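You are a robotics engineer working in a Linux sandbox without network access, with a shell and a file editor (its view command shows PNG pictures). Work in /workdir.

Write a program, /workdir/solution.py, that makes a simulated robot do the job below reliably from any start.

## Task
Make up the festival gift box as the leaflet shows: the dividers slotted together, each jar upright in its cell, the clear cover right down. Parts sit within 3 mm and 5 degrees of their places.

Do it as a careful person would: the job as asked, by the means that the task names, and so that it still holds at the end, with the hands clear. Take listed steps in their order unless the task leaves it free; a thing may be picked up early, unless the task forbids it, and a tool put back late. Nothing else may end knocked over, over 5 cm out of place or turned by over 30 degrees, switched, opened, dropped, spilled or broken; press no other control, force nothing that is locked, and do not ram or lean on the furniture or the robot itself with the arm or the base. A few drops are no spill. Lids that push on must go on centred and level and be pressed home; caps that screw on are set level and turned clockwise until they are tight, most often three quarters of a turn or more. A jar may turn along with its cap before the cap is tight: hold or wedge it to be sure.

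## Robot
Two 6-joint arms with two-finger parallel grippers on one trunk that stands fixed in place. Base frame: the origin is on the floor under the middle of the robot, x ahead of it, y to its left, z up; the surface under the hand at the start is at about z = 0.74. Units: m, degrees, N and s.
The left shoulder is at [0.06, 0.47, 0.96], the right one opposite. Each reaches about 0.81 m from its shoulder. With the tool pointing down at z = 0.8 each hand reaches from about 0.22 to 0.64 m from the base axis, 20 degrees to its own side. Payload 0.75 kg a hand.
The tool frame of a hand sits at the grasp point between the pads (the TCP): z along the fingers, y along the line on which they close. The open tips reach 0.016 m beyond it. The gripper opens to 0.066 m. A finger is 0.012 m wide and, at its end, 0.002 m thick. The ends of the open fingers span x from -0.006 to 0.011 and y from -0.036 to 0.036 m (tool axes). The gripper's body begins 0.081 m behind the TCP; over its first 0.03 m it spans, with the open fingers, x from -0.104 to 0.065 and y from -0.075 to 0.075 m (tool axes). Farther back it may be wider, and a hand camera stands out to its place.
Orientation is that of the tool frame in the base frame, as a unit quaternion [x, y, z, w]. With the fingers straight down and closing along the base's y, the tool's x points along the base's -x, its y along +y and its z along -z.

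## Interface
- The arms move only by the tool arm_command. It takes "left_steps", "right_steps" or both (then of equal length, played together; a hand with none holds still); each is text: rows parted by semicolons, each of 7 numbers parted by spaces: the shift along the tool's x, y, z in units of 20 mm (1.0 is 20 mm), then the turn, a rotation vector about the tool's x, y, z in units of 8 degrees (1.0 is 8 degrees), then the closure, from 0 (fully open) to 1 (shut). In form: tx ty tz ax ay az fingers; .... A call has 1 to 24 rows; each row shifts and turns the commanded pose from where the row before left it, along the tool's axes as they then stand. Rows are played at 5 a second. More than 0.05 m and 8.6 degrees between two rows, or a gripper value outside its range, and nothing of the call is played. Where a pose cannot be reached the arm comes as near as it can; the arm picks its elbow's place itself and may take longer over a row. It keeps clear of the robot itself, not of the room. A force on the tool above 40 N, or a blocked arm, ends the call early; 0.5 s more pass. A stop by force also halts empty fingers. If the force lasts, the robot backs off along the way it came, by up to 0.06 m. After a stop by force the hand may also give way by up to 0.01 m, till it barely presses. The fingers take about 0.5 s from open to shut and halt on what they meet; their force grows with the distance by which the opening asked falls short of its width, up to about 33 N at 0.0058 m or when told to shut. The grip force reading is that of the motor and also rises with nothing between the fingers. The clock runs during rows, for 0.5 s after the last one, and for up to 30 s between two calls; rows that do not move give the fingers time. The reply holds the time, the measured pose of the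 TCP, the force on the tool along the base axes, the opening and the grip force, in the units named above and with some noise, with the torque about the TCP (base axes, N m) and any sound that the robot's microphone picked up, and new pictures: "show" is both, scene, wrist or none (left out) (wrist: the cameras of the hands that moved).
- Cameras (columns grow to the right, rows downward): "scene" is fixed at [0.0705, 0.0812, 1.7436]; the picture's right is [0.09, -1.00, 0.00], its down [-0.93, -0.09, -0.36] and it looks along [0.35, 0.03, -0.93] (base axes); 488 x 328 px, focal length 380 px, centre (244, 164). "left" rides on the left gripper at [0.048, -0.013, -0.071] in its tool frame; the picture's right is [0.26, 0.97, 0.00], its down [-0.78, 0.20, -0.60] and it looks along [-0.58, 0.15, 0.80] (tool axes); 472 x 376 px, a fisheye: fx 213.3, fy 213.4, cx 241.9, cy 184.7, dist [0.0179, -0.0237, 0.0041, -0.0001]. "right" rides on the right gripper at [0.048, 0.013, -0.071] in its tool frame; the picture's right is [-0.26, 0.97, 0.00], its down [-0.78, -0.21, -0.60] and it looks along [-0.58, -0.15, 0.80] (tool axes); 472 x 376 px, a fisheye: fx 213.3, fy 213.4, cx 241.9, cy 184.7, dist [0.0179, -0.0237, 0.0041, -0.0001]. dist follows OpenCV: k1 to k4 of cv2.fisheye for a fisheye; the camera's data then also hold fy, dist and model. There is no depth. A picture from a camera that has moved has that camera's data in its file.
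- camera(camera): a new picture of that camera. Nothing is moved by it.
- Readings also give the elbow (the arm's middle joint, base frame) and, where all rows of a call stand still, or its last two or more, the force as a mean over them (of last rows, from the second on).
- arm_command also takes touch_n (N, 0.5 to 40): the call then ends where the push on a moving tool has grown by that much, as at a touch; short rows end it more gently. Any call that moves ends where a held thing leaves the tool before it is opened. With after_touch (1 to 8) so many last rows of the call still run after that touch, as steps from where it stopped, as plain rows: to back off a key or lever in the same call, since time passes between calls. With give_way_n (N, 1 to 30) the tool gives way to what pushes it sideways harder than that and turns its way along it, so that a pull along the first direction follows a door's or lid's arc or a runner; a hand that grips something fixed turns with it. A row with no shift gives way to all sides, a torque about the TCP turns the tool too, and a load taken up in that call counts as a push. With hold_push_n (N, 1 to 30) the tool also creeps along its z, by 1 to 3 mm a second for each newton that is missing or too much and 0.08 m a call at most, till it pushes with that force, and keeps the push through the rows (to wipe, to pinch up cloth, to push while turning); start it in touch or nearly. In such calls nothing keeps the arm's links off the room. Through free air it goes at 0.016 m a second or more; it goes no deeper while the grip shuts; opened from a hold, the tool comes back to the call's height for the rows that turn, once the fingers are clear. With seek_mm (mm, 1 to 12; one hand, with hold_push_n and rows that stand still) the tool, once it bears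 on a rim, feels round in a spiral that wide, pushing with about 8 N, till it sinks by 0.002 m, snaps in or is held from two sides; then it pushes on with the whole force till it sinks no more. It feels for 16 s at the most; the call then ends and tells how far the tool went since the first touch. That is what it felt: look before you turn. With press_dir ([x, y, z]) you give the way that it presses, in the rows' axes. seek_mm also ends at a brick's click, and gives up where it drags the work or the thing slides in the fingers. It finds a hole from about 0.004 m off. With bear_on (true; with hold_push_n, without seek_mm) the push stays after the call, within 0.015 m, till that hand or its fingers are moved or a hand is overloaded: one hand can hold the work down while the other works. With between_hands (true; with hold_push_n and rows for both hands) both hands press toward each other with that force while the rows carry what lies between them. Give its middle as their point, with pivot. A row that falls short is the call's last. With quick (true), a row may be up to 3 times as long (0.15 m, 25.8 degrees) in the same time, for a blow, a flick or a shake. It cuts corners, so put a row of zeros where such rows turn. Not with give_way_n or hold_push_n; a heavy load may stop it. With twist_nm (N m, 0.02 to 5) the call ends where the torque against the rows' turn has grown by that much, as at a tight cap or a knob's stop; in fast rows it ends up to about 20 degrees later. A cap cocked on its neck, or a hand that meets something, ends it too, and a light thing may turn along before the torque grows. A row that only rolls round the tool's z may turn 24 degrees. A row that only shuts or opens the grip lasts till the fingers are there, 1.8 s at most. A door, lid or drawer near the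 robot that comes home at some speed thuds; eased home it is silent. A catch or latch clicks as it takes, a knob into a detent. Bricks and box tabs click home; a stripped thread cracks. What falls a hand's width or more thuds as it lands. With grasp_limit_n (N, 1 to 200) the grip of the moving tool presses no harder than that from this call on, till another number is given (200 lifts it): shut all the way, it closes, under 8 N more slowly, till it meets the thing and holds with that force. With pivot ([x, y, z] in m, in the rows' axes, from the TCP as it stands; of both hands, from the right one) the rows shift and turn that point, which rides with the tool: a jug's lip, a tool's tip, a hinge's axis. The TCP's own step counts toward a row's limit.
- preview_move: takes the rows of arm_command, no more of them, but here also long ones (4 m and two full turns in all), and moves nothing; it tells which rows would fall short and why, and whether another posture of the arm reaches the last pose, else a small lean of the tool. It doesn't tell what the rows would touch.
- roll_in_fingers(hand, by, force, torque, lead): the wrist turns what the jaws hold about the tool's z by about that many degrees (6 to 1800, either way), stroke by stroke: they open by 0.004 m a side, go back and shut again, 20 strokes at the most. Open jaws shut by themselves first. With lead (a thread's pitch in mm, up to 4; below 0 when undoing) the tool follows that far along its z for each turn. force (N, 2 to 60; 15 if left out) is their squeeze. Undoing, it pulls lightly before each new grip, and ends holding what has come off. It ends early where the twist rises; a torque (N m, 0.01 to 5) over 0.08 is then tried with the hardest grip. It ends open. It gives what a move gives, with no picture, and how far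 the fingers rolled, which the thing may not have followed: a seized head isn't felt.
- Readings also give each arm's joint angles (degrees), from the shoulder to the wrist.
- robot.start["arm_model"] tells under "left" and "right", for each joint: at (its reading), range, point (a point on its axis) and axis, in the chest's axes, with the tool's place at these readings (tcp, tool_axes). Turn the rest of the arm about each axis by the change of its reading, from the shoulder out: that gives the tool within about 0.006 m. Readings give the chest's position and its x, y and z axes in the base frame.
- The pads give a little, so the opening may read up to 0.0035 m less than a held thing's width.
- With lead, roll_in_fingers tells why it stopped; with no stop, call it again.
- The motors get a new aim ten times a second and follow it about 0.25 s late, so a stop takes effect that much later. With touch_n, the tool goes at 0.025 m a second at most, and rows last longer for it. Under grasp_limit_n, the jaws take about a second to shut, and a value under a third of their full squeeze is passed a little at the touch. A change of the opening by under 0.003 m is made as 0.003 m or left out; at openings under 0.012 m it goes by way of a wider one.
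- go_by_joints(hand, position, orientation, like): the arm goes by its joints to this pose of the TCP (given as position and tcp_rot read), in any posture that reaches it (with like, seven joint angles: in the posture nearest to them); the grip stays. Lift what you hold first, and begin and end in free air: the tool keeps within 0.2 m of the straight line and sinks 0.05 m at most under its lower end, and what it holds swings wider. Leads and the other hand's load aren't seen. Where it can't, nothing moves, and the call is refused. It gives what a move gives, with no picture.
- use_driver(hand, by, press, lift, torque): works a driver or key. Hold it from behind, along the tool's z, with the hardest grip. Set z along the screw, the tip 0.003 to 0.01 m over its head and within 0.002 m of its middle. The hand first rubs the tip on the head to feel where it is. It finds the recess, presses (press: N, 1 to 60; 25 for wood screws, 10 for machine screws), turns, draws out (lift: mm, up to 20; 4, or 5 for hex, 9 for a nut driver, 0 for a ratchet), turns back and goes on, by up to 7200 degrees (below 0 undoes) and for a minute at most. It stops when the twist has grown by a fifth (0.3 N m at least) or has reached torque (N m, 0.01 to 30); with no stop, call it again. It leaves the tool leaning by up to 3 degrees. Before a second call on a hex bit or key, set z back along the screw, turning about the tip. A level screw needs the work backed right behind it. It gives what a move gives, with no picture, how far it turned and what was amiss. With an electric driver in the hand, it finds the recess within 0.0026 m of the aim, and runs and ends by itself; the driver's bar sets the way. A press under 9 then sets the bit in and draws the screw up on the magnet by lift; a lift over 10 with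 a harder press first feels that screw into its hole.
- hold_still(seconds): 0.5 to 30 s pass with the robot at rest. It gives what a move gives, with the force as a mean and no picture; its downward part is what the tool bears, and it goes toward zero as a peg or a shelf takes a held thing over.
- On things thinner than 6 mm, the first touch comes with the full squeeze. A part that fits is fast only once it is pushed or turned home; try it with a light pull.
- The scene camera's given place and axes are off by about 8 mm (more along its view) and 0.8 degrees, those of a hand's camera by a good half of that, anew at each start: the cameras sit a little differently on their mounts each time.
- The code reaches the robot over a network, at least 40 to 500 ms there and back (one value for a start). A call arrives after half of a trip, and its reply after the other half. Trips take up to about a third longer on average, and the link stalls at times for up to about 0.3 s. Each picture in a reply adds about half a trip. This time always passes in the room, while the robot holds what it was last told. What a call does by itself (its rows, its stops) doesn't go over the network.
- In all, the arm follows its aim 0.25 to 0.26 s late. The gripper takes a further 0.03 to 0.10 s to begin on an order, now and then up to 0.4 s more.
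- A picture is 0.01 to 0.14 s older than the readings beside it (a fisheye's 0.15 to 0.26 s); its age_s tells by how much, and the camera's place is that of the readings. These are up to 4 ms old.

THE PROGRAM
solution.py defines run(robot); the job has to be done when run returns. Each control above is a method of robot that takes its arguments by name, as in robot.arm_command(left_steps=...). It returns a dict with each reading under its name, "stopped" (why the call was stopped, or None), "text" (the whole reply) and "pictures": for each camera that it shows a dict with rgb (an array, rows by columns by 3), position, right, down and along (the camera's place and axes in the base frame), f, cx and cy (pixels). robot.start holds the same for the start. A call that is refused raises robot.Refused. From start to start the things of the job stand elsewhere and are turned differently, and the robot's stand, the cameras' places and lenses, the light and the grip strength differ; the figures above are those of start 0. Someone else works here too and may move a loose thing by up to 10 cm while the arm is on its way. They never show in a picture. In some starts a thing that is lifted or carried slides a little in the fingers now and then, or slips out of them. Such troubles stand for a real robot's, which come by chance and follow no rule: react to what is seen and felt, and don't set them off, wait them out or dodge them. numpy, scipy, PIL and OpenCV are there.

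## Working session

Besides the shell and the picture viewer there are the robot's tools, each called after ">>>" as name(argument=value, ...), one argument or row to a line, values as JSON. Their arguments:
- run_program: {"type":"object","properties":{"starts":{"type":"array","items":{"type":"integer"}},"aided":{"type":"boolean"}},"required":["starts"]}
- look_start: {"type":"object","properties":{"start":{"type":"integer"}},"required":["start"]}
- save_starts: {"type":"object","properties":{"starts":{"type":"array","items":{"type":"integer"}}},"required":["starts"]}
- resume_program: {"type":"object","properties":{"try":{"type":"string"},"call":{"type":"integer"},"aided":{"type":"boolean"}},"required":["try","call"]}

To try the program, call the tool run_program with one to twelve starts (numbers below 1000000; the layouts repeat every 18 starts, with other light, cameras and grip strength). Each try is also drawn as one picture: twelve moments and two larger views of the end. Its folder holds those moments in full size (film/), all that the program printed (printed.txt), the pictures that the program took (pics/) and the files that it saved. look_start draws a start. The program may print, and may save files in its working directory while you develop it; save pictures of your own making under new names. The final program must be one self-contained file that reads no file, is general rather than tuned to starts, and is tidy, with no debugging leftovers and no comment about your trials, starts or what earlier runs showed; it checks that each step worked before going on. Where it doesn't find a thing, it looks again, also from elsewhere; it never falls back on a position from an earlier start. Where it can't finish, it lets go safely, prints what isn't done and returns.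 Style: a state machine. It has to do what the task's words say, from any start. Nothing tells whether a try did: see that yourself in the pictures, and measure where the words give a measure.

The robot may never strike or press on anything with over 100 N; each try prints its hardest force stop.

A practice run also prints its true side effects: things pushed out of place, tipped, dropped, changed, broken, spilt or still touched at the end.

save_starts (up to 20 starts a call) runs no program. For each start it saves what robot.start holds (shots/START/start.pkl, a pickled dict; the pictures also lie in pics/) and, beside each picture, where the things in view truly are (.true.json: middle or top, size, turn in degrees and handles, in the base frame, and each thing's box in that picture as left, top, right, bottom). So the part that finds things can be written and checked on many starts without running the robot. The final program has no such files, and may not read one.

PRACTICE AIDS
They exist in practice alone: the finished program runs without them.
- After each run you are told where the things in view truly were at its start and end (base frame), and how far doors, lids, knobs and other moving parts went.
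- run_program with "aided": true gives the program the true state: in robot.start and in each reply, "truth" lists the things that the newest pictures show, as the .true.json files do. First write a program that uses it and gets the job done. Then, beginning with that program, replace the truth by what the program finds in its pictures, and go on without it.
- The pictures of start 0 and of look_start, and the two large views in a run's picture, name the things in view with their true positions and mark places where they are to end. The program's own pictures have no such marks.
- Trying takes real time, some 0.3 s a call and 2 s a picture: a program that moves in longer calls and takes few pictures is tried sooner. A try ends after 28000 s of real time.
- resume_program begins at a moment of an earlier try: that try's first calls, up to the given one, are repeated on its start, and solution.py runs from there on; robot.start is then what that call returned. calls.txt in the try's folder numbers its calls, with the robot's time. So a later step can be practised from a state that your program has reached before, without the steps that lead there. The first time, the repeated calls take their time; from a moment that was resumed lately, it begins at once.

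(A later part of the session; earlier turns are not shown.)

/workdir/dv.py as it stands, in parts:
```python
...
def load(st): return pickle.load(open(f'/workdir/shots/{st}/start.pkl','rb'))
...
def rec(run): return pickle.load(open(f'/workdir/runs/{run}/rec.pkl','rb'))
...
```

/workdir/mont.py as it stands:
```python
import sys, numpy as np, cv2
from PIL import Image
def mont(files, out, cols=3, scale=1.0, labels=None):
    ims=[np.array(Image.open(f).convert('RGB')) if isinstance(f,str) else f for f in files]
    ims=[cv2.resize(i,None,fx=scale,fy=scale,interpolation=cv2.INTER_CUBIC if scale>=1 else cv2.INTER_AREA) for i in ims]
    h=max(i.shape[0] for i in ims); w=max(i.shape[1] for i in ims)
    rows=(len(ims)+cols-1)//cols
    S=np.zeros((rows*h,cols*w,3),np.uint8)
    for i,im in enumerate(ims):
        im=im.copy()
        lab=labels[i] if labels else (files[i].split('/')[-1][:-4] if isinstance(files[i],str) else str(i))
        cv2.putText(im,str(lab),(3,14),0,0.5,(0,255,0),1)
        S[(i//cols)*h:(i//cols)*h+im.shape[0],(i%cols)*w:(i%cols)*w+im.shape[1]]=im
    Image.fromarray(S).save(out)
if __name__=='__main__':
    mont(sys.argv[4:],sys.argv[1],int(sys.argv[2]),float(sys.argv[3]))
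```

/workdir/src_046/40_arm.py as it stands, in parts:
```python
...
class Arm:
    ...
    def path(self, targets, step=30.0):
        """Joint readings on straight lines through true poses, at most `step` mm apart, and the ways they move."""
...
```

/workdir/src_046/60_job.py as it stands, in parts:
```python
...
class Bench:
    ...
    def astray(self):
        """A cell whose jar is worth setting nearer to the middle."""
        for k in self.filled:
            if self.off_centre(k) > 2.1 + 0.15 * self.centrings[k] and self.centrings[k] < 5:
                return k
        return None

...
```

```bash
cd /workdir && python3 insp.py 046_start3004 355 42 8 525_left 527_left 523_left 522_left 2>&1 | head; python3 - <<'E'
import pickle,numpy as np
np.set_printoptions(suppress=True,precision=1,linewidth=170)
r=pickle.load(open('/workdir/bias.pkl','rb'))[4]
print(r[0].T); print(r[1].T); print(r[2].T)
E
ls runs/046_start3004/pics | grep png | tail -22 | tr '\n' ' '; for r in runs/03[3-9]_* runs/04[0-3]_*; do [ -f $r/log.txt ] && grep -c "state centre_jar" $r/log.txt | sed "s|^|$r |"; done | grep -v " 0$"; grep -n "off_centre" src_034/60_job.py
```

```text
525_left True sh 0.59 (0.2 0.1) (-0.1 -0.6) (1.0 -0.5) (0.1 -1.0) (0.4 -0.1) (-1.9 -1.6) (0.5 0.7) (-0.4 0.7) (-0.3 -0.2) sh [0.8 0.8 0.6 0.7 0.8 0.6 0.8 0.7 0.8]
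525_left False sh 0.66 (0.3 -0.5) (-0.0 -1.1) (1.1 -1.0) (0.2 -1.7) (0.5 -0.6) (-2.0 -2.0) (0.6 0.1) (-0.1 0.3) (-0.5 -0.8) sh [0.8 0.8 0.6 0.7 0.8 0.6 0.8 0.7 0.8]
527_left True sh 0.56 (0.1 0.1) (-0.2 -0.6) (1.0 -0.3) (0.1 -1.1) (0.3 0.1) (-2.2 -1.3) (0.2 0.4) (-0.3 1.1) (-0.3 0.1) sh [0.8 0.7 0.7 0.7 0.7 0.7 0.6 0.8 0.4]
527_left False sh 0.69 (0.5 0.2) (0.2 -0.5) (1.3 -0.0) (0.4 -1.2) (0.7 0.2) (-1.8 -1.0) (0.6 0.3) (0.0 1.2) (0.0 0.1) sh [0.8 0.7 0.7 0.8 0.7 0.7 0.6 0.8 0.4]
523_left True sh 0.57 (0.5 0.3) (-0.0 -0.0) (1.2 -0.3) (-0.1 -0.8) (0.7 0.1) (-1.9 -1.2) (0.4 0.1) (0.2 0.9) (0.1 -0.1) sh [0.7 0.7 0.6 0.7 0.7 0.6 0.2 0.5 0.8]
523_left False sh 0.73 (1.4 0.0) (1.1 -0.9) (2.2 -0.3) (0.8 -1.2) (1.4 0.2) (-0.6 -1.8) (0.2 0.1) (1.0 1.1) (0.5 -0.1) sh [0.7 0.7 0.6 0.7 0.7 0.6 0.  0.5 0.7]
Traceback (most recent call last):
  File "/workdir/insp.py", line 33, in <module>
    v=vload(f'runs/{run}/pics/{n}.png')
  File "/workdir/insp.py", line 4, in vload
[[ 0.2 -0.2  1.   0.1  0.3 -2.   0.4 -0.3 -0.3]
 [ 0.1 -0.6 -0.4 -1.1 -0.  -1.4  0.6  0.9 -0.1]]
[[ 1.   0.5  1.2  1.6  1.4 -2.2  1.5  0.8  1.1]
 [-0.1 -0.4 -0.6 -0.8  0.1 -0.4  0.9  0.8 -0.5]]
[[-0.  -0.  -0.6  0.6  0.1 -0.9  0.4  0.2  0.4]
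 [-0.4  0.1 -0.2  0.  -0.   1.1  0.1 -0.1 -0.6]]
490_left.png 493_left.png 495_left.png 498_left.png 501_left.png 508_left.png 510_left.png 512_left.png 519_left.png 523_left.png 525_left.png 527_left.png 531_right.png 533_right.png 536_right.png 541_right.png 546_right.png 548_right.png 550_right.png 552_right.png 554_right.png 557_right.png runs/033_start232 1
runs/033_start233 4
runs/033_start234 2
runs/033_start235 1
runs/033_start236 1
runs/033_start238 5
runs/042_start1004 9
runs/042_start2002 9
runs/042_start2005 8
runs/042_start2009 8
runs/042_start2015 9
runs/042_start2031 3
runs/042_start2037 8
runs/043_start1004 1
runs/043_start2001 2
runs/043_start2009 1
runs/043_start2029 1
runs/043_start2037 4
132:    def off_centre(self, number):
139:            if self.off_centre(k) > limit and self.centrings[k] < 5:
151:            if k not in self.filled or self.off_centre(k) > 3:
```

```bash
cd /workdir && sed -n 130,142p src_034/60_job.py; for r in 033_start233 033_start238 033_start234 033_start232; do echo == $r; grep -E "state (centre_jar|inspect|fetch_jar|fetch_cover)|placed|inspect|TROUBLE" runs/$r/log.txt | awk '/fetch_jar/{f=1} f' | grep -v fetch_jar | cut -c1-170; done
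```

```text
        return len(self.seated) + len(self.filled) + self.covered

    def off_centre(self, number):
        return np.linalg.norm((self.filled[number] - lid_seat(number)[:3, 3])[:2]) / MM

    def astray(self):
        """A cell whose jar is worth setting nearer to the middle; the jar just set is held to a finer limit."""
        for k in self.filled:
            limit = 2 + 0.2 * self.centrings[k] if k == list(self.filled)[-1] and not self.inspected else 2.7
            if self.off_centre(k) > limit and self.centrings[k] < 5:
                return k
        return None

== 033_start233
226 421 placed [ 0.34  1.68 -0.21] True
237 446 TROUBLE test drop box
274 541 state inspect
278 553 inspect [0.1 1.6]
299 590 placed [ 0.86  0.83 -0.26] True
322 632 placed [ 1.04 -0.45 -0.3 ] True
335 659 TROUBLE test drop tray
343 679 state inspect
347 690 inspect [ 0.1  1.7  0.6  0.4  0.9 -0.5]
349 695 TROUBLE a thing is not where it was
355 707 state inspect
359 719 inspect [-0.   1.7  0.6  0.4  0.8 -0.5]
385 766 placed [ 0.62  0.83 -0.28] True
410 813 placed [ 0.28  0.98 -0.3 ] True
425 845 TROUBLE test drop box
454 923 TROUBLE the left arm falls short
480 998 TROUBLE the left arm falls short
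540 1162 TROUBLE the left arm was stopped: stopped in row 7 (left hand): the held thing left the tool; the commanded pose is now the measured one
548 1183 state inspect
552 1193 inspect [-0.   1.6  0.2  1.2  0.7 -0.1  2.9 -3.8  3.4  2.4]
552 1193 state centre_jar
562 1213 TROUBLE the left arm falls short
566 1220 state centre_jar
585 1251 placed [-0.49  1.42 -0.31] True
585 1251 state centre_jar
603 1281 placed [ 1.03  0.16 -0.25] True
605 1286 state inspect
609 1297 inspect [ 2.9 -1.9  0.   1.2  0.6 -0.1 -0.7  1.3  1.   0.3]
609 1297 state centre_jar
626 1325 placed [-0.22  1.17 -0.22] True
650 1371 placed [-0.87  1.14 -0.39] True
680 1426 placed [-0.57  0.32 -0.46] True
695 1459 TROUBLE test drop path
744 1597 state inspect
748 1608 inspect [ 1.9 -0.6  1.4 -0.8 -0.7  1.4  1.   0.2 -0.3  1.2 -1.   0.9 -0.6  0.4]
771 1650 placed [ 0.01 -0.1  -0.35] True
793 1691 placed [ 0.59  0.7  -0.38] True
793 1691 state inspect
797 1700 inspect [ 1.9 -0.7  1.4 -0.9 -0.7  1.3  1.1  0.1 -0.3  1.2 -1.   0.9 -0.6  0.4 -0.   0.   0.6  0.9]
797 1700 state fetch_cover
821 1750 placed [ 0.29 -0.35  0.04  0.02 -0.35  0.77  0.29 -0.08  0.3   0.02 -0.08  1.04]
== 033_start238
240 398 placed [-0.06  0.13 -0.18] True
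252 421 TROUBLE test drop box
288 508 state inspect
292 518 inspect [-0.3 -0. ]
333 582 placed [-0.32  0.29 -0.28] True
358 624 placed [-0.16 -0.55 -0.28] True
372 651 TROUBLE test drop box
415 760 state inspect
419 771 inspect [-0.4  0.1  0.9  0.5 -0.3 -0.7]
451 823 placed [ 0.09 -0.25 -0.21] True
465 847 TROUBLE the left arm was stopped: stopped in row 6 (left hand): the held thing left the tool; the commanded pose is now the measured one
473 865 state inspect
477 876 inspect [-0.4  0.   1.   0.5 -0.3 -0.6 -0.3 -0.3]
501 918 placed [ 0.21 -0.16 -0.26] True
512 941 TROUBLE test drop box
546 1019 TROUBLE the right arm was stopped: right hand out of reach, approached as far as the arm can
619 1206 state inspect
623 1216 inspect [-0.4 -1.3  3.6 -2.2 -0.3 -0.8  0.8  2.9 -0.2 -0.5]
623 1216 state centre_jar
642 1245 placed [-0.11 -0.04 -0.31] True
642 1245 state centre_jar
665 1278 placed [ 0.25 -0.23 -0.3 ] True
687 1315 placed [ 1.15 -0.31 -0.32] True
714 1361 placed [ 0.77 -0.97 -0.33] True
729 1390 TROUBLE test drop box
758 1464 TROUBLE the left arm falls short
795 1563 state inspect
799 1574 inspect [-0.7 -1.4 -0.5 -0.6  3.7 -3.7 -0.3 -0.1  1.1 -3.5  0.8 -0.3  0.6 -1.2]
799 1574 state centre_jar
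818 1603 placed [ 1.01  0.21 -0.24] True
818 1603 state centre_jar
836 1634 placed [ 0.35 -0.11 -0.25] True
862 1680 placed [ 0.53 -0.45 -0.23] True
883 1716 placed [ 1.14  0.72 -0.28] True
883 1716 state inspect
887 1724 inspect [ 1.5 -3.3 -0.6 -0.5 -0.3  0.   0.9 -0.1  0.5 -0.9  0.8  0.2  0.2 -0.2  0.5 -0.5  1.   0.7]
887 1724 state centre_jar
933 1798 placed [-0.53 -0.77 -0.3 ] True
933 1798 state inspect
939 1815 inspect [-0.6 -0.4 -0.4  0.1  0.9 -0.1  0.6 -0.8  0.8  0.2  0.1 -0.1  0.4 -0.4  0.9  0.7 -0.7 -0.9]
939 1815 state fetch_cover
963 1859 placed [ 1.59  0.5  -0.62  1.52  0.49  1.09  1.59  0.57 -0.45  1.52  0.56  1.26]
== 033_start234
220 372 placed [-0.84  0.18 -0.24] True
235 398 TROUBLE test drop tray
269 497 TROUBLE the left arm was stopped: stopped in row 8 (left hand): the force on the tool passed its limit at 43 N (the readings are from after the stop); the command
303 585 state inspect
307 595 inspect [-1.   0.2]
336 641 placed [ 0.23  0.13 -0.25] True
363 685 placed [-0.06 -0.45 -0.29] True
377 712 TROUBLE test drop path
415 806 state inspect
419 817 inspect [-1.1  0.2  0.1 -0.2  0.1 -3.2]
419 817 state centre_jar
435 841 placed [-0.4  -0.21 -0.24] True
460 881 placed [-1.23  1.34 -0.32] True
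485 923 placed [ 0.13 -0.79 -0.27] True
498 948 TROUBLE test drop box
538 1048 state inspect
542 1058 inspect [-1.   0.3  0.  -0.1 -0.1 -2.2 -1.4  1.3 -2.9 -2.3]
542 1058 state centre_jar
559 1084 placed [-0.11 -0.3  -0.29] True
584 1125 placed [ 0.47 -0.82 -0.34] True
608 1166 placed [-0.56  0.17 -0.38] True
623 1195 TROUBLE test drop box
640 1234 state inspect
644 1246 inspect [-0.9  0.2  0.2 -0.1 -0.1 -2.3 -1.3  1.2 -0.2 -0.2  0.2 -0.7 -0.7  0.1]
646 1250 TROUBLE a thing is not where it was
688 1373 state inspect
692 1384 inspect [-1.   0.2  0.1 -0.1 -0.1 -2.3 -1.3  1.2 -0.2 -0.3  0.4 -0.9 -0.7  0.1]
713 1418 placed [-0.8  -0.28 -0.32] True
738 1460 placed [-0.89  0.61 -0.34] True
738 1460 state inspect
742 1468 inspect [-1.   0.1  0.1 -0.2 -0.1 -2.4 -1.3  1.1 -0.2 -0.4  0.4 -0.9 -0.7  0.  -0.9 -0.3 -0.9  0.9]
742 1468 state fetch_cover
768 1515 placed [ 1.47  0.02 -0.22  0.66  0.01  0.99  1.47  0.83 -0.45  0.66  0.82  0.76]
== 033_start232
216 417 placed [ 0.33 -0.4  -0.2 ] True
230 449 TROUBLE test drop box
272 569 state inspect
276 582 inspect [1.5 0.2]
278 586 TROUBLE a thing is not where it was
311 676 state inspect
315 689 inspect [1.6 0.2]
338 733 placed [-0.38 -0.3  -0.31] True
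360 776 placed [ 0.06 -0.39 -0.29] True
373 803 TROUBLE test drop tray
399 877 TROUBLE the left arm falls short
434 974 state inspect
438 987 inspect [ 1.6  0.3 -0.5 -0.5 -0.  -0.3]
464 1036 placed [ 0.38  0.24 -0.3 ] True
489 1085 placed [ 0.79 -0.62 -0.26] True
503 1114 TROUBLE test drop tray
513 1143 state inspect
517 1156 inspect [ 1.6  0.3 -0.4 -0.6 -0.  -0.3  0.1  0.1  0.7 -0.6]
543 1207 placed [ 0.99 -0.49 -0.38] True
567 1253 placed [-0.33  0.04 -0.46] True
583 1290 TROUBLE test drop box
611 1369 TROUBLE the left arm falls short
652 1478 state inspect
656 1491 inspect [ 1.6  1.3 -0.6 -0.3  0.  -0.3  1.5 -4.   1.8  0.9  0.7 -0.4 -0.8  0.4]
656 1491 state centre_jar
678 1534 placed [-0.52 -0.48 -0.35] True
703 1583 placed [ 0.34 -0.71 -0.26] True
727 1630 placed [-0.39 -0.39 -0.34] True
727 1630 state inspect
731 1640 inspect [ 1.6  1.4 -0.7 -0.2  0.  -0.2  1.9  0.9  0.6 -0.4 -0.8  0.5 -0.7 -0.6  0.4 -0.7 -0.5 -0.4]
731 1640 state fetch_cover
754 1688 placed [ 1.47  1.09 -0.4   1.77  1.09  0.76  1.47  0.79  0.23  1.77  0.78  1.39]
```

```bash
cd /workdir && python3 - <<'E'
from insp import *
run='046_start3004'
fs=sorted(glob.glob(f'runs/{run}/pics/*.png'),key=lambda f:int(f.split('/')[-1].split('_')[0]))
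fs=[f for f in fs if 385<int(f.split('/')[-1].split('_')[0])<530]
print(len(fs)); mont(fs,'v/a.png',9,0.42)
E
```

```text
40
```

View /workdir/v/a.png

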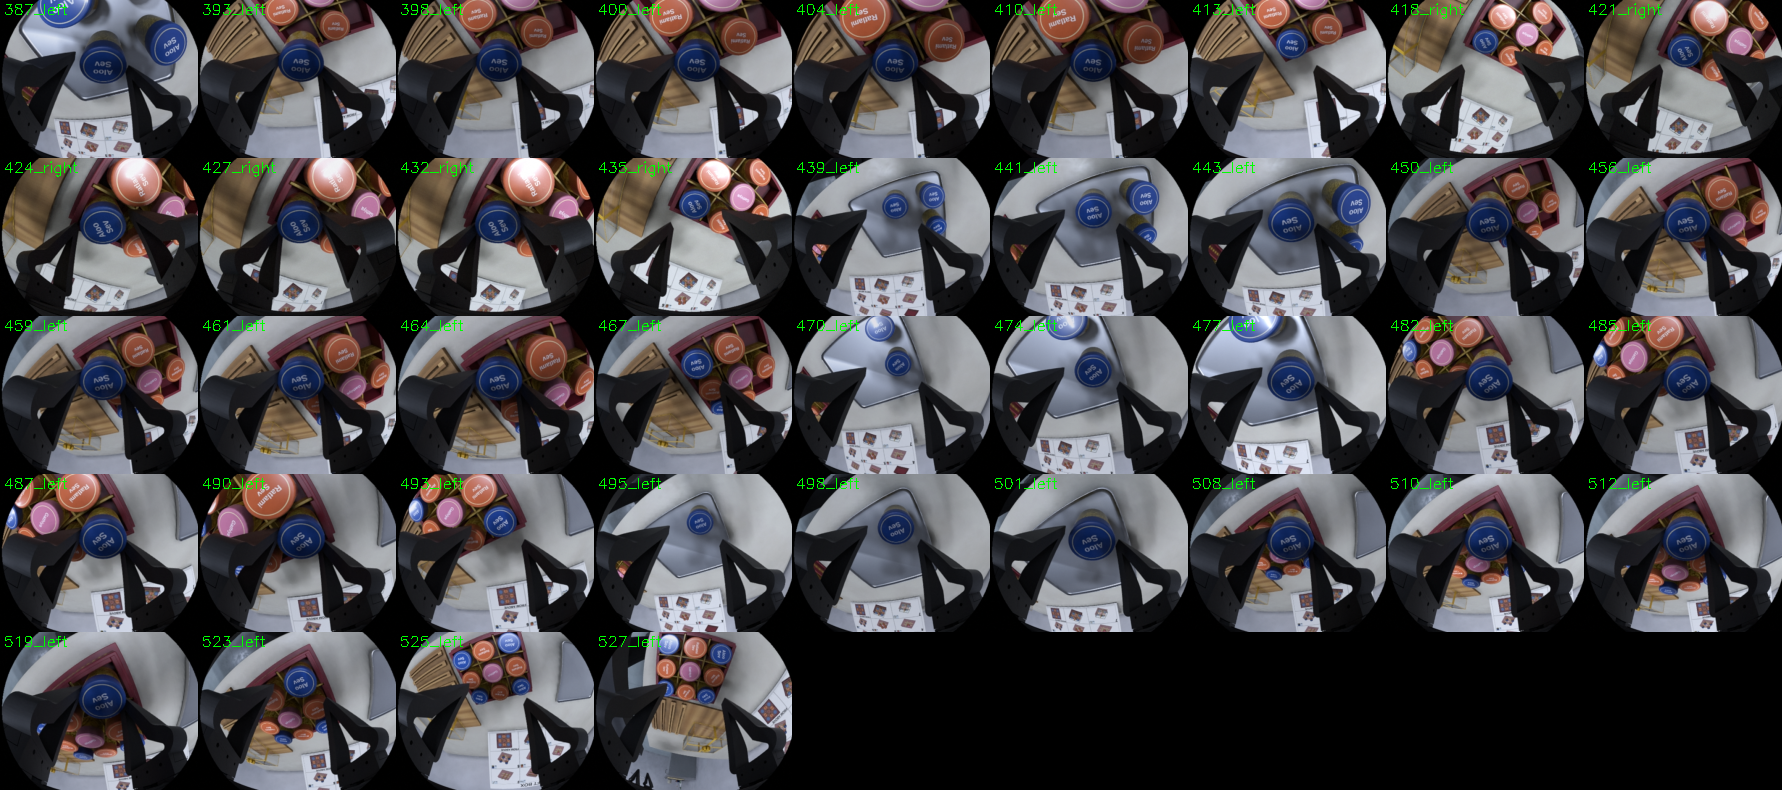

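```bash
cd /workdir && python3 - <<'E'
from dv import *
import os
ds=[];js=[]
for run in sorted(glob.glob('runs/0[1-4]*_*')):
    if not os.path.exists(run+'/rec.pkl'): continue
    try: T=rec(os.path.basename(run))[-1]['truth']
    except Exception: continue
    if not T: continue
    d=[t for t in T if 'card' in t['name'] and abs(t['centre'][2]-0.759)<0.0006]
    if len(d)==4:
        p=np.array([t['centre'][:2] for t in d])*1000
        r=np.sort([np.linalg.norm(p[a]-p[b]) for a in range(4) for b in range(a)])[-2:]
        if abs(r-53).max()<3: ds+=list(r)
print(len(ds),np.mean(ds),np.std(ds)/np.sqrt(len(ds)))
E
python3 - <<'E'
import json
for t in json.load(open('/workdir/shots/0/pics/000_scene.true.json'))['things'][:7]: print({k:v for k,v in t.items() if k!='box'})
print(json.load(open('/workdir/shots/0/pics/000_scene.true.json')).keys())
E
```

```text
254 52.96470785281354 0.03314797085581462
{'name': 'gift box', 'centre': [0.461, 0.048, 0.757], 'size': [0.188, 0.188, 0.035], 'yaw': -90.0, 'tilt': 0, 'foot_top_z': [0.74, 0.775]}
{'name': 'card divider', 'centre': [0.281, -0.218, 0.764], 'size': [0.163, 0.003, 0.028], 'yaw': -90.0, 'tilt': 0, 'foot_top_z': [0.75, 0.778]}
{'name': 'card divider', 'centre': [0.316, -0.218, 0.764], 'size': [0.163, 0.003, 0.028], 'yaw': -90.0, 'tilt': 0, 'foot_top_z': [0.75, 0.778]}
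{'name': 'card divider', 'centre': [0.351, -0.218, 0.764], 'size': [0.163, 0.003, 0.028], 'yaw': -90.0, 'tilt': 180, 'foot_top_z': [0.75, 0.778]}
{'name': 'card divider', 'centre': [0.386, -0.218, 0.764], 'size': [0.163, 0.003, 0.028], 'yaw': -90.0, 'tilt': 180, 'foot_top_z': [0.75, 0.778]}
{'name': 'aloo sev jar', 'centre': [0.392, 0.283, 0.77], 'size': [0.045, 0.045, 0.052], 'yaw': -109.0, 'tilt': 0, 'foot_top_z': [0.744, 0.796]}
{'name': 'ratlami sev jar', 'centre': [0.453, 0.357, 0.77], 'size': [0.045, 0.045, 0.052], 'yaw': -72.0, 'tilt': 0, 'foot_top_z': [0.744, 0.796]}
dict_keys(['time_s', 'things'])
```

```bash
cd /workdir && sed -i 's/self.off_centre(k) > 2.1 + 0.15 \* self.centrings\[k\]/self.off_centre(k) > 1.6 + 0.2 * self.centrings[k]/' src/60_job.py && python3 build.py final && python3 lint.py && diff solution.py final_046.py; python3 - <<'E'
s=open('/workdir/chk.py').read()
s=s.replace("from dv import *\n","from dv import *\nGROOVE_AT=26.5\n")
open('/workdir/chk.py','w').write(s)
E
python3 end046.py
```

```text
unused local search_board _before
unused local masks view
undefined []
1324c1324
<             if self.off_centre(k) > 1.6 + 0.2 * self.centrings[k] and self.centrings[k] < 5:
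---
>             if self.off_centre(k) > 2.1 + 0.15 * self.centrings[k] and self.centrings[k] < 5:
3000 div 4 max 0.8 | jars 9 max 2.3 mean 1.0 | cover 1.0 | angle 0
3001 div 4 max 1.1 | jars 9 max 1.8 mean 0.9 | cover 1.4 | angle 0
3002 div 4 max 1.1 | jars 9 max 1.6 mean 0.8 | cover 1.0 | angle 0
3003 div 4 max 0.7 | jars 9 max 1.6 mean 1.0 | cover 1.0 | angle 0
3004 div 4 max 0.7 | jars 9 max 2.1 mean 1.4 | cover 1.0 | angle 0
3005 div 4 max 1.2 | jars 9 max 1.5 mean 0.8 | cover 1.4 | angle 0
3006 div 4 max 1.0 | jars 9 max 3.4 mean 1.2 | cover 1.0 | angle 1
3007 div 4 max 0.8 | jars 9 max 2.0 mean 1.0 | cover 1.0 | angle 0
3008 div 4 max 0.7 | jars 9 max 1.9 mean 0.8 | cover 1.0 | angle 0
3009 div 4 max 0.8 | jars 9 max 2.2 mean 0.9 | cover 1.0 | angle 0
```

>>> run_program(
  starts=[3010,3011,3012,3013,3014,3015,3016,3017,3018,3019],
)

```text
start 3010: the program ran to its end; ended at 854 s after 487 calls; force stops 0; side effects: none; picture: runs/047_start3010/film.png
truly, at the start (base frame, m): gift box middle [0.474, 0.037, 0.757], turned -169.0 degrees; card divider middle [0.281, -0.219, 0.764], turned -91.0 degrees; card divider middle [0.316, -0.22, 0.764], turned -91.0 degrees; card divider middle [0.351, -0.221, 0.764], turned -91.0 degrees; card divider middle [0.386, -0.222, 0.764], turned -91.0 degrees; aloo sev jar middle [0.382, 0.282, 0.77], turned -117.0 degrees; ratlami sev jar middle [0.452, 0.347, 0.77], turned -80.0 degrees; aloo sev jar middle [0.316, 0.352, 0.77], turned -93.0 degrees; ratlami sev jar middle [0.311, 0.216, 0.77], turned -106.0 degrees; gathiya jar middle [0.447, 0.211, 0.77], turned -69.0 degrees; ratlami sev jar middle [0.45, 0.279, 0.77], turned -82.0 degrees; aloo sev jar middle [0.314, 0.284, 0.77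], turned -95.0 degrees; ratlami sev jar middle [0.379, 0.214, 0.77], turned -108.0 degrees; aloo sev jar middle [0.384, 0.35, 0.77], turned -71.0 degrees; clear cover middle [0.504, -0.225, 0.789], turned -91.0 degrees; jar tray middle [0.382, 0.282, 0.746], turned -92.0 degrees
truly, at the end (base frame, m): gift box middle [0.354, 0.038, 0.757], turned -178.0 degrees; card divider middle [0.353, 0.064, 0.759], turned -178.0 degrees; card divider middle [0.355, 0.011, 0.759], turned -178.0 degrees; card divider middle [0.327, 0.037, 0.759], turned -88.0 degrees; card divider middle [0.38, 0.038, 0.759], turned -88.0 degrees; aloo sev jar middle [0.409, -0.012, 0.771], turned -120.0 degrees; ratlami sev jar middle [0.353, 0.091, 0.771], turned -76.0 degrees; aloo sev jar middle [0.299, 0.089, 0.771], turned -92.0 degrees; ratlami sev jar middle [0.408, 0.039, 0.771], turned -103.0 degrees; gathiya jar middle [0.355, 0.037, 0.771], turned -69.0 degrees; ratlami sev jar middle [0.301, 0.035, 0.771], turned -79.0 degrees; aloo sev jar middle [0.303, -0.016, 0.771], turned -92.0 degrees; ratlami sev jar middle [0.355, -0.016, 0.771], turned -113.0 degrees; aloo sev jar middle [0.406, 0.092, 0.771], turned -74.0 degrees; clear cover middle [0.353, 0.037, 0.784], turned -88.0 degrees; jar tray middle [0.382, 0.282, 0.746], turned -92.0 degrees
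The gift box is made up.

start 3011: the program ran to its end; ended at 971 s after 497 calls; force stops 0; side effects: none; picture: runs/047_start3011/film.png
truly, at the start (base frame, m): gift box middle [0.544, 0.041, 0.757], turned -20.0 degrees; card divider middle [0.33, -0.202, 0.764], turned -90.0 degrees; card divider middle [0.365, -0.202, 0.764], turned -90.0 degrees; card divider middle [0.4, -0.202, 0.764], turned -90.0 degrees; card divider middle [0.435, -0.202, 0.764], turned -90.0 degrees; aloo sev jar middle [0.452, 0.296, 0.77], turned -118.0 degrees; ratlami sev jar middle [0.524, 0.36, 0.77], turned -81.0 degrees; aloo sev jar middle [0.388, 0.368, 0.77], turned -94.0 degrees; ratlami sev jar middle [0.366, 0.241, 0.77], turned -7.0 degrees; gathiya jar middle [0.516, 0.224, 0.77], turned -70.0 degrees; ratlami sev jar middle [0.52, 0.292, 0.77], turned -83.0 degrees; aloo sev jar middle [0.384, 0.3, 0.77], turned -96.0 degrees; ratlami sev jar middle [0.448, 0.228, 0.77], turned -109.0 degrees; aloo sev jar middle [0.456, 0.364, 0.77], turned -72.0 degrees; clear cover middle [0.571, -0.2, 0.789], turned -176.0 degrees; divider board middle [0.48, -0.203, 0.749], turned -90.0 degrees
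truly, at the end (base frame, m): gift box middle [0.41, 0.035, 0.757], turned 9.0 degrees; card divider middle [0.406, 0.062, 0.759], turned -171.0 degrees; card divider middle [0.414, 0.009, 0.759], turned -171.0 degrees; card divider middle [0.383, 0.031, 0.759], turned -81.0 degrees; card divider middle [0.436, 0.04, 0.759], turned -81.0 degrees; aloo sev jar middle [0.47, -0.01, 0.771], turned -119.0 degrees; ratlami sev jar middle [0.4, 0.088, 0.771], turned -84.0 degrees; aloo sev jar middle [0.348, 0.079, 0.771], turned -93.0 degrees; ratlami sev jar middle [0.462, 0.042, 0.771], turned 4.0 degrees; gathiya jar middle [0.408, 0.035, 0.771], turned -69.0 degrees; ratlami sev jar middle [0.356, 0.028, 0.771], turned -88.0 degrees; aloo sev jar middle [0.365, -0.024, 0.771], turned -94.0 degrees; ratlami sev jar middle [0.417, -0.017, 0.771], turned -114.0 degrees; aloo sev jar middle [0.454, 0.095, 0.771], turned -73.0 degrees; clear cover middle [0.41, 0.036, 0.784], turned -171.0 degrees; jar tray middle [0.452, 0.296, 0.746], turned -93.0 degrees
The gift box is made up.

start 3012: the program ran to its end; ended at 897 s after 475 calls; force stops 0; side effects: none; picture: runs/047_start3012/film.png
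truly, at the start (base frame, m): gift box middle [0.498, 0.037, 0.757], turned -17.0 degrees; card divider middle [0.284, -0.246, 0.764], turned -89.0 degrees; card divider middle [0.319, -0.245, 0.764], turned -89.0 degrees; card divider middle [0.354, -0.245, 0.764], turned -89.0 degrees; card divider middle [0.389, -0.244, 0.764], turned -89.0 degrees; aloo sev jar middle [0.426, 0.3, 0.77], turned -115.0 degrees; ratlami sev jar middle [0.494, 0.368, 0.77], turned -78.0 degrees; aloo sev jar middle [0.358, 0.368, 0.77], turned -91.0 degrees; ratlami sev jar middle [0.358, 0.232, 0.77], turned -104.0 degrees; gathiya jar middle [0.494, 0.232, 0.77], turned -67.0 degrees; ratlami sev jar middle [0.494, 0.3, 0.77], turned -80.0 degrees; aloo sev jar middle [0.358, 0.3, 0.77], turned -93.0 degrees; ratlami sev jar middle [0.426, 0.232, 0.77], turned -106.0 degrees; aloo sev jar middle [0.426, 0.368, 0.77], turned -69.0 degrees; clear cover middle [0.507, -0.243, 0.789], turned -89.0 degrees; divider board middle [0.434, -0.244, 0.749], turned -89.0 degrees
truly, at the end (base frame, m): gift box middle [0.364, 0.042, 0.757], turned 6.0 degrees; card divider middle [0.361, 0.069, 0.759], turned -174.0 degrees; card divider middle [0.367, 0.016, 0.759], turned -174.0 degrees; card divider middle [0.338, 0.039, 0.759], turned -84.0 degrees; card divider middle [0.39, 0.045, 0.759], turned -84.0 degrees; aloo sev jar middle [0.422, -0.005, 0.771], turned -119.0 degrees; ratlami sev jar middle [0.357, 0.096, 0.771], turned -72.0 degrees; aloo sev jar middle [0.305, 0.089, 0.771], turned -95.0 degrees; ratlami sev jar middle [0.37, -0.011, 0.771], turned -104.0 degrees; gathiya jar middle [0.363, 0.042, 0.771], turned -68.0 degrees; ratlami sev jar middle [0.311, 0.036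, 0.771], turned -77.0 degrees; aloo sev jar middle [0.316, -0.016, 0.771], turned -92.0 degrees; ratlami sev jar middle [0.416, 0.048, 0.771], turned -98.0 degrees; aloo sev jar middle [0.411, 0.1, 0.771], turned -72.0 degrees; clear cover middle [0.364, 0.043, 0.784], turned -84.0 degrees; jar tray middle [0.426, 0.3, 0.746], turned -90.0 degrees
Setback: a thing is not where it was
The gift box is made up.

start 3013: the program ran to its end; ended at 1124 s after 593 calls; force stops 0; side effects: none; picture: runs/047_start3013/film.png
truly, at the start (base frame, m): gift box middle [0.461, 0.075, 0.757], turned -86.0 degrees; card divider middle [0.263, -0.179, 0.764], turned -86.0 degrees; card divider middle [0.298, -0.176, 0.764], turned -86.0 degrees; card divider middle [0.333, -0.174, 0.764], turned -86.0 degrees; card divider middle [0.368, -0.172, 0.764], turned -86.0 degrees; aloo sev jar middle [0.402, 0.326, 0.77], turned -113.0 degrees; ratlami sev jar middle [0.467, 0.397, 0.77], turned -76.0 degrees; aloo sev jar middle [0.331, 0.392, 0.77], turned -89.0 degrees; ratlami sev jar middle [0.337, 0.256, 0.77], turned -102.0 degrees; gathiya jar middle [0.473, 0.261, 0.77], turned -65.0 degrees; ratlami sev jar middle [0.47, 0.329, 0.77], turned -78.0 degrees; aloo sev jar middle [0.334, 0.324, 0.77], turned -91.0 degrees; ratlami sev jar middle [0.405, 0.258, 0.77], turned -104.0 degrees; aloo sev jar middle [0.399, 0.394, 0.77], turned -67.0 degrees; clear cover middle [0.493, -0.25, 0.789], turned 87.0 degrees; jar tray middle [0.402, 0.326, 0.746], turned -88.0 degrees
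truly, at the end (base frame, m): gift box middle [0.348, 0.04, 0.757], turned -83.0 degrees; card divider middle [0.351, 0.014, 0.759], turned -173.0 degrees; card divider middle [0.344, 0.066, 0.759], turned -173.0 degrees; card divider middle [0.321, 0.037, 0.759], turned -83.0 degrees; card divider middle [0.374, 0.044, 0.759], turned -83.0 degrees; aloo sev jar middle [0.407, -0.005, 0.771], turned -108.0 degrees; ratlami sev jar middle [0.342, 0.092, 0.771], turned -72.0 degrees; aloo sev jar middle [0.289, 0.086, 0.771], turned -91.0 degrees; ratlami sev jar middle [0.401, 0.046, 0.771], turned -103.0 degrees; gathiya jar middle [0.347, 0.039, 0.771], turned -66.0 degrees; ratlami sev jar middle [0.295, 0.033, 0.771], turned -76.0 degrees; aloo sev jar middle [0.302, -0.018, 0.771], turned -91.0 degrees; ratlami sev jar middle [0.354, -0.013, 0.771], turned -99.0 degrees; aloo sev jar middle [0.393, 0.1, 0.771], turned -62.0 degrees; clear cover middle [0.348, 0.041, 0.784], turned 97.0 degrees; jar tray middle [0.402, 0.326, 0.746], turned -88.0 degrees
Setback: a thing is not where it was
Setback: a thing is not where it was
Setback: a thing is not where it was
Setback: cannot find a divider
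Setback: a thing is not where it was
Setback: a thing is not where it was
The gift box is made up.

start 3014: the program ran to its end; ended at 748 s after 477 calls; force stops 0; side effects: none; picture: runs/047_start3014/film.png
truly, at the start (base frame, m): gift box middle [0.488, 0.042, 0.757], turned 26.0 degrees; card divider middle [0.283, -0.218, 0.764], turned -89.0 degrees; card divider middle [0.318, -0.217, 0.764], turned -89.0 degrees; card divider middle [0.353, -0.216, 0.764], turned -89.0 degrees; card divider middle [0.388, -0.215, 0.764], turned -89.0 degrees; aloo sev jar middle [0.426, 0.3, 0.77], turned -115.0 degrees; ratlami sev jar middle [0.494, 0.368, 0.77], turned -78.0 degrees; aloo sev jar middle [0.358, 0.368, 0.77], turned -91.0 degrees; ratlami sev jar middle [0.35, 0.232, 0.77], turned -134.0 degrees; gathiya jar middle [0.494, 0.232, 0.77], turned -67.0 degrees; ratlami sev jar middle [0.494, 0.3, 0.77], turned -80.0 degrees; aloo sev jar middle [0.358, 0.3, 0.77], turned -93.0 degrees; ratlami sev jar middle [0.426, 0.232, 0.77], turned -106.0 degrees; aloo sev jar middle [0.426, 0.368, 0.77], turned -69.0 degrees; clear cover middle [0.506, -0.212, 0.789], turned -89.0 degrees; divider board middle [0.433, -0.214, 0.749], turned -89.0 degrees
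truly, at the end (base frame, m): gift box middle [0.363, 0.039, 0.757], turned 7.0 degrees; card divider middle [0.36, 0.066, 0.759], turned -173.0 degrees; card divider middle [0.366, 0.013, 0.759], turned -173.0 degrees; card divider middle [0.337, 0.036, 0.759], turned -83.0 degrees; card divider middle [0.389, 0.043, 0.759], turned -83.0 degrees; aloo sev jar middle [0.421, -0.007, 0.771], turned -118.0 degrees; ratlami sev jar middle [0.355, 0.092, 0.771], turned -73.0 degrees; aloo sev jar middle [0.303, 0.085, 0.771], turned -91.0 degrees; ratlami sev jar middle [0.368, -0.014, 0.771], turned -134.0 degrees; gathiya jar middle [0.363, 0.04, 0.771], turned -67.0 degrees; ratlami sev jar middle [0.309, 0.032, 0.771], turned -73.0 degrees; aloo sev jar middle [0.316, -0.02, 0.771], turned -92.0 degrees; ratlami sev jar middle [0.414, 0.046, 0.771], turned -101.0 degrees; aloo sev jar middle [0.408, 0.098, 0.771], turned -72.0 degrees; clear cover middle [0.363, 0.04, 0.784], turned -83.0 degrees; jar tray middle [0.426, 0.3, 0.746], turned -90.0 degrees
The gift box is made up.

start 3015: the program ran to its end; ended at 862 s after 503 calls; force stops 0; side effects: none; picture: runs/047_start3015/film.png
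truly, at the start (base frame, m): gift box middle [0.533, 0.061, 0.757], turned -85.0 degrees; card divider middle [0.336, -0.229, 0.764], turned -81.0 degrees; card divider middle [0.37, -0.224, 0.764], turned -81.0 degrees; card divider middle [0.405, -0.218, 0.764], turned -81.0 degrees; card divider middle [0.44, -0.213, 0.764], turned -81.0 degrees; aloo sev jar middle [0.438, 0.299, 0.77], turned -109.0 degrees; ratlami sev jar middle [0.499, 0.374, 0.77], turned -72.0 degrees; aloo sev jar middle [0.363, 0.36, 0.77], turned -85.0 degrees; ratlami sev jar middle [0.378, 0.225, 0.77], turned -98.0 degrees; gathiya jar middle [0.513, 0.239, 0.77], turned -61.0 degrees; ratlami sev jar middle [0.506, 0.306, 0.77], turned -74.0 degrees; aloo sev jar middle [0.37, 0.292, 0.77], turned -87.0 degrees; ratlami sev jar middle [0.445, 0.232, 0.77], turned -100.0 degrees; aloo sev jar middle [0.431, 0.367, 0.77], turned -63.0 degrees; clear cover middle [0.556, -0.195, 0.789], turned -81.0 degrees; jar tray middle [0.438, 0.299, 0.746], turned -84.0 degrees
truly, at the end (base frame, m): gift box middle [0.416, 0.047, 0.757], turned -77.0 degrees; card divider middle [0.41, 0.073, 0.759], turned -167.0 degrees; card divider middle [0.422, 0.022, 0.759], turned -167.0 degrees; card divider middle [0.39, 0.042, 0.759], turned -77.0 degrees; card divider middle [0.442, 0.053, 0.759], turned -77.0 degrees; aloo sev jar middle [0.48, 0.008, 0.771], turned -108.0 degrees; ratlami sev jar middle [0.405, 0.099, 0.771], turned -72.0 degrees; aloo sev jar middle [0.354, 0.087, 0.771], turned -88.0 degrees; ratlami sev jar middle [0.428, -0.004, 0.771], turned -93.0 degrees; gathiya jar middle [0.416, 0.048, 0.771], turned -57.0 degrees; ratlami sev jar middle [0.364, 0.037, 0.771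], turned -76.0 degrees; aloo sev jar middle [0.376, -0.016, 0.771], turned -88.0 degrees; ratlami sev jar middle [0.468, 0.058, 0.771], turned -101.0 degrees; aloo sev jar middle [0.456, 0.111, 0.771], turned -60.0 degrees; clear cover middle [0.416, 0.048, 0.784], turned -77.0 degrees; jar tray middle [0.438, 0.299, 0.746], turned -84.0 degrees
Setback: the left arm was stopped: stopped in row 9 (left hand): the held thing left the tool; the commanded pose is now the measured one
The gift box is made up.

start 3016: the program ran to its end; ended at 835 s after 480 calls; force stops 0; side effects: none; picture: runs/047_start3016/film.png
truly, at the start (base frame, m): gift box middle [0.47, 0.041, 0.757], turned -81.0 degrees; card divider middle [0.278, -0.239, 0.764], turned -96.0 degrees; card divider middle [0.313, -0.243, 0.764], turned -96.0 degrees; card divider middle [0.347, -0.246, 0.764], turned -96.0 degrees; card divider middle [0.382, -0.25, 0.764], turned -96.0 degrees; aloo sev jar middle [0.386, 0.286, 0.77], turned -112.0 degrees; ratlami sev jar middle [0.45, 0.357, 0.77], turned -75.0 degrees; aloo sev jar middle [0.314, 0.35, 0.77], turned -88.0 degrees; ratlami sev jar middle [0.321, 0.214, 0.77], turned -101.0 degrees; gathiya jar middle [0.457, 0.221, 0.77], turned -64.0 degrees; ratlami sev jar middle [0.454, 0.289, 0.77], turned -77.0 degrees; aloo sev jar middle [0.318, 0.282, 0.77], turned -90.0 degrees; ratlami sev jar middle [0.389, 0.218, 0.77], turned -103.0 degrees; aloo sev jar middle [0.382, 0.354, 0.77], turned -66.0 degrees; clear cover middle [0.516, -0.245, 0.789], turned 77.0 degrees; divider board middle [0.427, -0.255, 0.749], turned -96.0 degrees
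truly, at the end (base frame, m): gift box middle [0.352, 0.042, 0.757], turned -84.0 degrees; card divider middle [0.35, 0.068, 0.759], turned -174.0 degrees; card divider middle [0.355, 0.016, 0.759], turned -174.0 degrees; card divider middle [0.326, 0.039, 0.759], turned -84.0 degrees; card divider middle [0.378, 0.045, 0.759], turned -84.0 degrees; aloo sev jar middle [0.41, -0.006, 0.771], turned -112.0 degrees; ratlami sev jar middle [0.346, 0.095, 0.771], turned -78.0 degrees; aloo sev jar middle [0.294, 0.089, 0.771], turned -93.0 degrees; ratlami sev jar middle [0.358, -0.01, 0.771], turned -96.0 degrees; gathiya jar middle [0.352, 0.042, 0.771], turned -62.0 degrees; ratlami sev jar middle [0.299, 0.037, 0.771], turned -72.0 degrees; aloo sev jar middle [0.303, -0.016, 0.771], turned -94.0 degrees; ratlami sev jar middle [0.404, 0.048, 0.771], turned -105.0 degrees; aloo sev jar middle [0.399, 0.099, 0.771], turned -66.0 degrees; clear cover middle [0.352, 0.042, 0.784], turned 96.0 degrees; jar tray middle [0.386, 0.286, 0.746], turned -87.0 degrees
The gift box is made up.

start 3017: the program ran to its end; ended at 1042 s after 612 calls; force stops 0; side effects: none; picture: runs/047_start3017/film.png
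truly, at the start (base frame, m): gift box middle [0.538, 0.042, 0.757], turned -92.0 degrees; card divider middle [0.327, -0.183, 0.764], turned -98.0 degrees; card divider middle [0.362, -0.188, 0.764], turned -98.0 degrees; card divider middle [0.397, -0.193, 0.764], turned -98.0 degrees; card divider middle [0.431, -0.198, 0.764], turned -98.0 degrees; aloo sev jar middle [0.444, 0.299, 0.77], turned -112.0 degrees; ratlami sev jar middle [0.508, 0.371, 0.77], turned -75.0 degrees; aloo sev jar middle [0.372, 0.364, 0.77], turned -88.0 degrees; ratlami sev jar middle [0.379, 0.228, 0.77], turned -101.0 degrees; gathiya jar middle [0.515, 0.235, 0.77], turned -64.0 degrees; ratlami sev jar middle [0.512, 0.303, 0.77], turned -77.0 degrees; aloo sev jar middle [0.376, 0.296, 0.77], turned -90.0 degrees; ratlami sev jar middle [0.447, 0.231, 0.77], turned -103.0 degrees; aloo sev jar middle [0.44, 0.367, 0.77], turned -66.0 degrees; clear cover middle [0.569, -0.27, 0.788], turned -16.0 degrees; divider board middle [0.476, -0.205, 0.749], turned -98.0 degrees
truly, at the end (base frame, m): gift box middle [0.4, 0.046, 0.757], turned -82.0 degrees; card divider middle [0.396, 0.073, 0.759], turned -172.0 degrees; card divider middle [0.403, 0.02, 0.759], turned -172.0 degrees; card divider middle [0.373, 0.043, 0.759], turned -82.0 degrees; card divider middle [0.426, 0.05, 0.759], turned -82.0 degrees; aloo sev jar middle [0.459, 0.001, 0.771], turned -116.0 degrees; ratlami sev jar middle [0.392, 0.099, 0.771], turned -76.0 degrees; aloo sev jar middle [0.339, 0.092, 0.771], turned -87.0 degrees; ratlami sev jar middle [0.407, -0.006, 0.771], turned -101.0 degrees; gathiya jar middle [0.4, 0.047, 0.771], turned -65.0 degrees; ratlami sev jar middle [0.347, 0.039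, 0.771], turned -71.0 degrees; aloo sev jar middle [0.355, -0.013, 0.771], turned -89.0 degrees; ratlami sev jar middle [0.451, 0.054, 0.771], turned -98.0 degrees; aloo sev jar middle [0.444, 0.106, 0.771], turned -71.0 degrees; clear cover middle [0.4, 0.047, 0.784], turned 8.0 degrees; jar tray middle [0.444, 0.299, 0.746], turned -87.0 degrees
Setback: the divider was not right down
The gift box is made up.

start 3018: the program ran to its end; ended at 1098 s after 631 calls; force stops 0; side effects: none; picture: runs/047_start3018/film.png
truly, at the start (base frame, m): gift box middle [0.485, 0.099, 0.757], turned -81.0 degrees; card divider middle [0.264, -0.159, 0.764], turned -96.0 degrees; card divider middle [0.299, -0.163, 0.764], turned -96.0 degrees; card divider middle [0.334, -0.167, 0.764], turned -96.0 degrees; card divider middle [0.369, -0.171, 0.764], turned -96.0 degrees; aloo sev jar middle [0.426, 0.35, 0.77], turned -115.0 degrees; ratlami sev jar middle [0.494, 0.418, 0.77], turned -78.0 degrees; aloo sev jar middle [0.358, 0.418, 0.77], turned -91.0 degrees; ratlami sev jar middle [0.358, 0.282, 0.77], turned -104.0 degrees; gathiya jar middle [0.494, 0.282, 0.77], turned -67.0 degrees; ratlami sev jar middle [0.494, 0.35, 0.77], turned -80.0 degrees; aloo sev jar middle [0.358, 0.35, 0.77], turned -93.0 degrees; ratlami sev jar middle [0.426, 0.282, 0.77], turned -106.0 degrees; aloo sev jar middle [0.426, 0.418, 0.77], turned -69.0 degrees; clear cover middle [0.48, -0.268, 0.789], turned -3.0 degrees; divider board middle [0.413, -0.176, 0.749], turned -96.0 degrees
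truly, at the end (base frame, m): gift box middle [0.399, 0.06, 0.757], turned -96.0 degrees; card divider middle [0.401, 0.087, 0.759], turned -6.0 degrees; card divider middle [0.396, 0.034, 0.759], turned 174.0 degrees; card divider middle [0.372, 0.063, 0.759], turned -96.0 degrees; card divider middle [0.425, 0.058, 0.759], turned -96.0 degrees; aloo sev jar middle [0.446, 0.003, 0.771], turned -118.0 degrees; ratlami sev jar middle [0.404, 0.113, 0.771], turned -83.0 degrees; aloo sev jar middle [0.351, 0.119, 0.771], turned -92.0 degrees; ratlami sev jar middle [0.393, 0.007, 0.771], turned -103.0 degrees; gathiya jar middle [0.399, 0.06, 0.771], turned -62.0 degrees; ratlami sev jar middle [0.346, 0.065, 0.771], turned -76.0 degrees; aloo sev jar middle [0.34, 0.014, 0.771], turned -93.0 degrees; ratlami sev jar middle [0.451, 0.055, 0.771], turned -95.0 degrees; aloo sev jar middle [0.456, 0.109, 0.771], turned -72.0 degrees; clear cover middle [0.398, 0.06, 0.784], turned -6.0 degrees; jar tray middle [0.426, 0.35, 0.746], turned -90.0 degrees
Setback: the divider has swung down in the fingers
Setback: the divider does not enter its groove
Setback: a thing is not where it was
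The gift box is made up.

start 3019: the program ran to its end; ended at 954 s after 588 calls; force stops 0; side effects: none; picture: runs/047_start3019/film.png
truly, at the start (base frame, m): gift box middle [0.456, 0.04, 0.757], turned -90.0 degrees; card divider middle [0.283, -0.182, 0.764], turned -92.0 degrees; card divider middle [0.318, -0.183, 0.764], turned -92.0 degrees; card divider middle [0.353, -0.184, 0.764], turned -92.0 degrees; card divider middle [0.388, -0.185, 0.764], turned -92.0 degrees; aloo sev jar middle [0.424, 0.279, 0.77], turned -114.0 degrees; ratlami sev jar middle [0.491, 0.347, 0.77], turned -77.0 degrees; aloo sev jar middle [0.355, 0.346, 0.77], turned -90.0 degrees; ratlami sev jar middle [0.356, 0.21, 0.77], turned -103.0 degrees; gathiya jar middle [0.492, 0.211, 0.77], turned -66.0 degrees; ratlami sev jar middle [0.492, 0.279, 0.77], turned -79.0 degrees; aloo sev jar middle [0.356, 0.278, 0.77], turned -92.0 degrees; ratlami sev jar middle [0.424, 0.211, 0.77], turned -105.0 degrees; aloo sev jar middle [0.423, 0.347, 0.77], turned -68.0 degrees; clear cover middle [0.506, -0.189, 0.789], turned -92.0 degrees; jar tray middle [0.424, 0.279, 0.746], turned -89.0 degrees
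truly, at the end (base frame, m): gift box middle [0.355, 0.03, 0.757], turned -90.0 degrees; card divider middle [0.355, 0.056, 0.759], turned -180.0 degrees; card divider middle [0.355, 0.003, 0.759], turned -180.0 degrees; card divider middle [0.328, 0.029, 0.759], turned -90.0 degrees; card divider middle [0.381, 0.03, 0.759], turned -90.0 degrees; aloo sev jar middle [0.407, -0.024, 0.771], turned -111.0 degrees; ratlami sev jar middle [0.354, 0.083, 0.771], turned -77.0 degrees; aloo sev jar middle [0.301, 0.082, 0.771], turned -92.0 degrees; ratlami sev jar middle [0.355, -0.024, 0.771], turned -107.0 degrees; gathiya jar middle [0.354, 0.03, 0.771], turned -71.0 degrees; ratlami sev jar middle [0.301, 0.029, 0.771], turned -84.0 degrees; aloo sev jar middle [0.302, -0.024, 0.771], turned -94.0 degrees; ratlami sev jar middle [0.408, 0.029, 0.771], turned -105.0 degrees; aloo sev jar middle [0.408, 0.082, 0.771], turned -64.0 degrees; clear cover middle [0.355, 0.03, 0.784], turned -90.0 degrees; jar tray middle [0.424, 0.279, 0.746], turned -89.0 degrees
Setback: a thing is not where it was
The gift box is made up.
```

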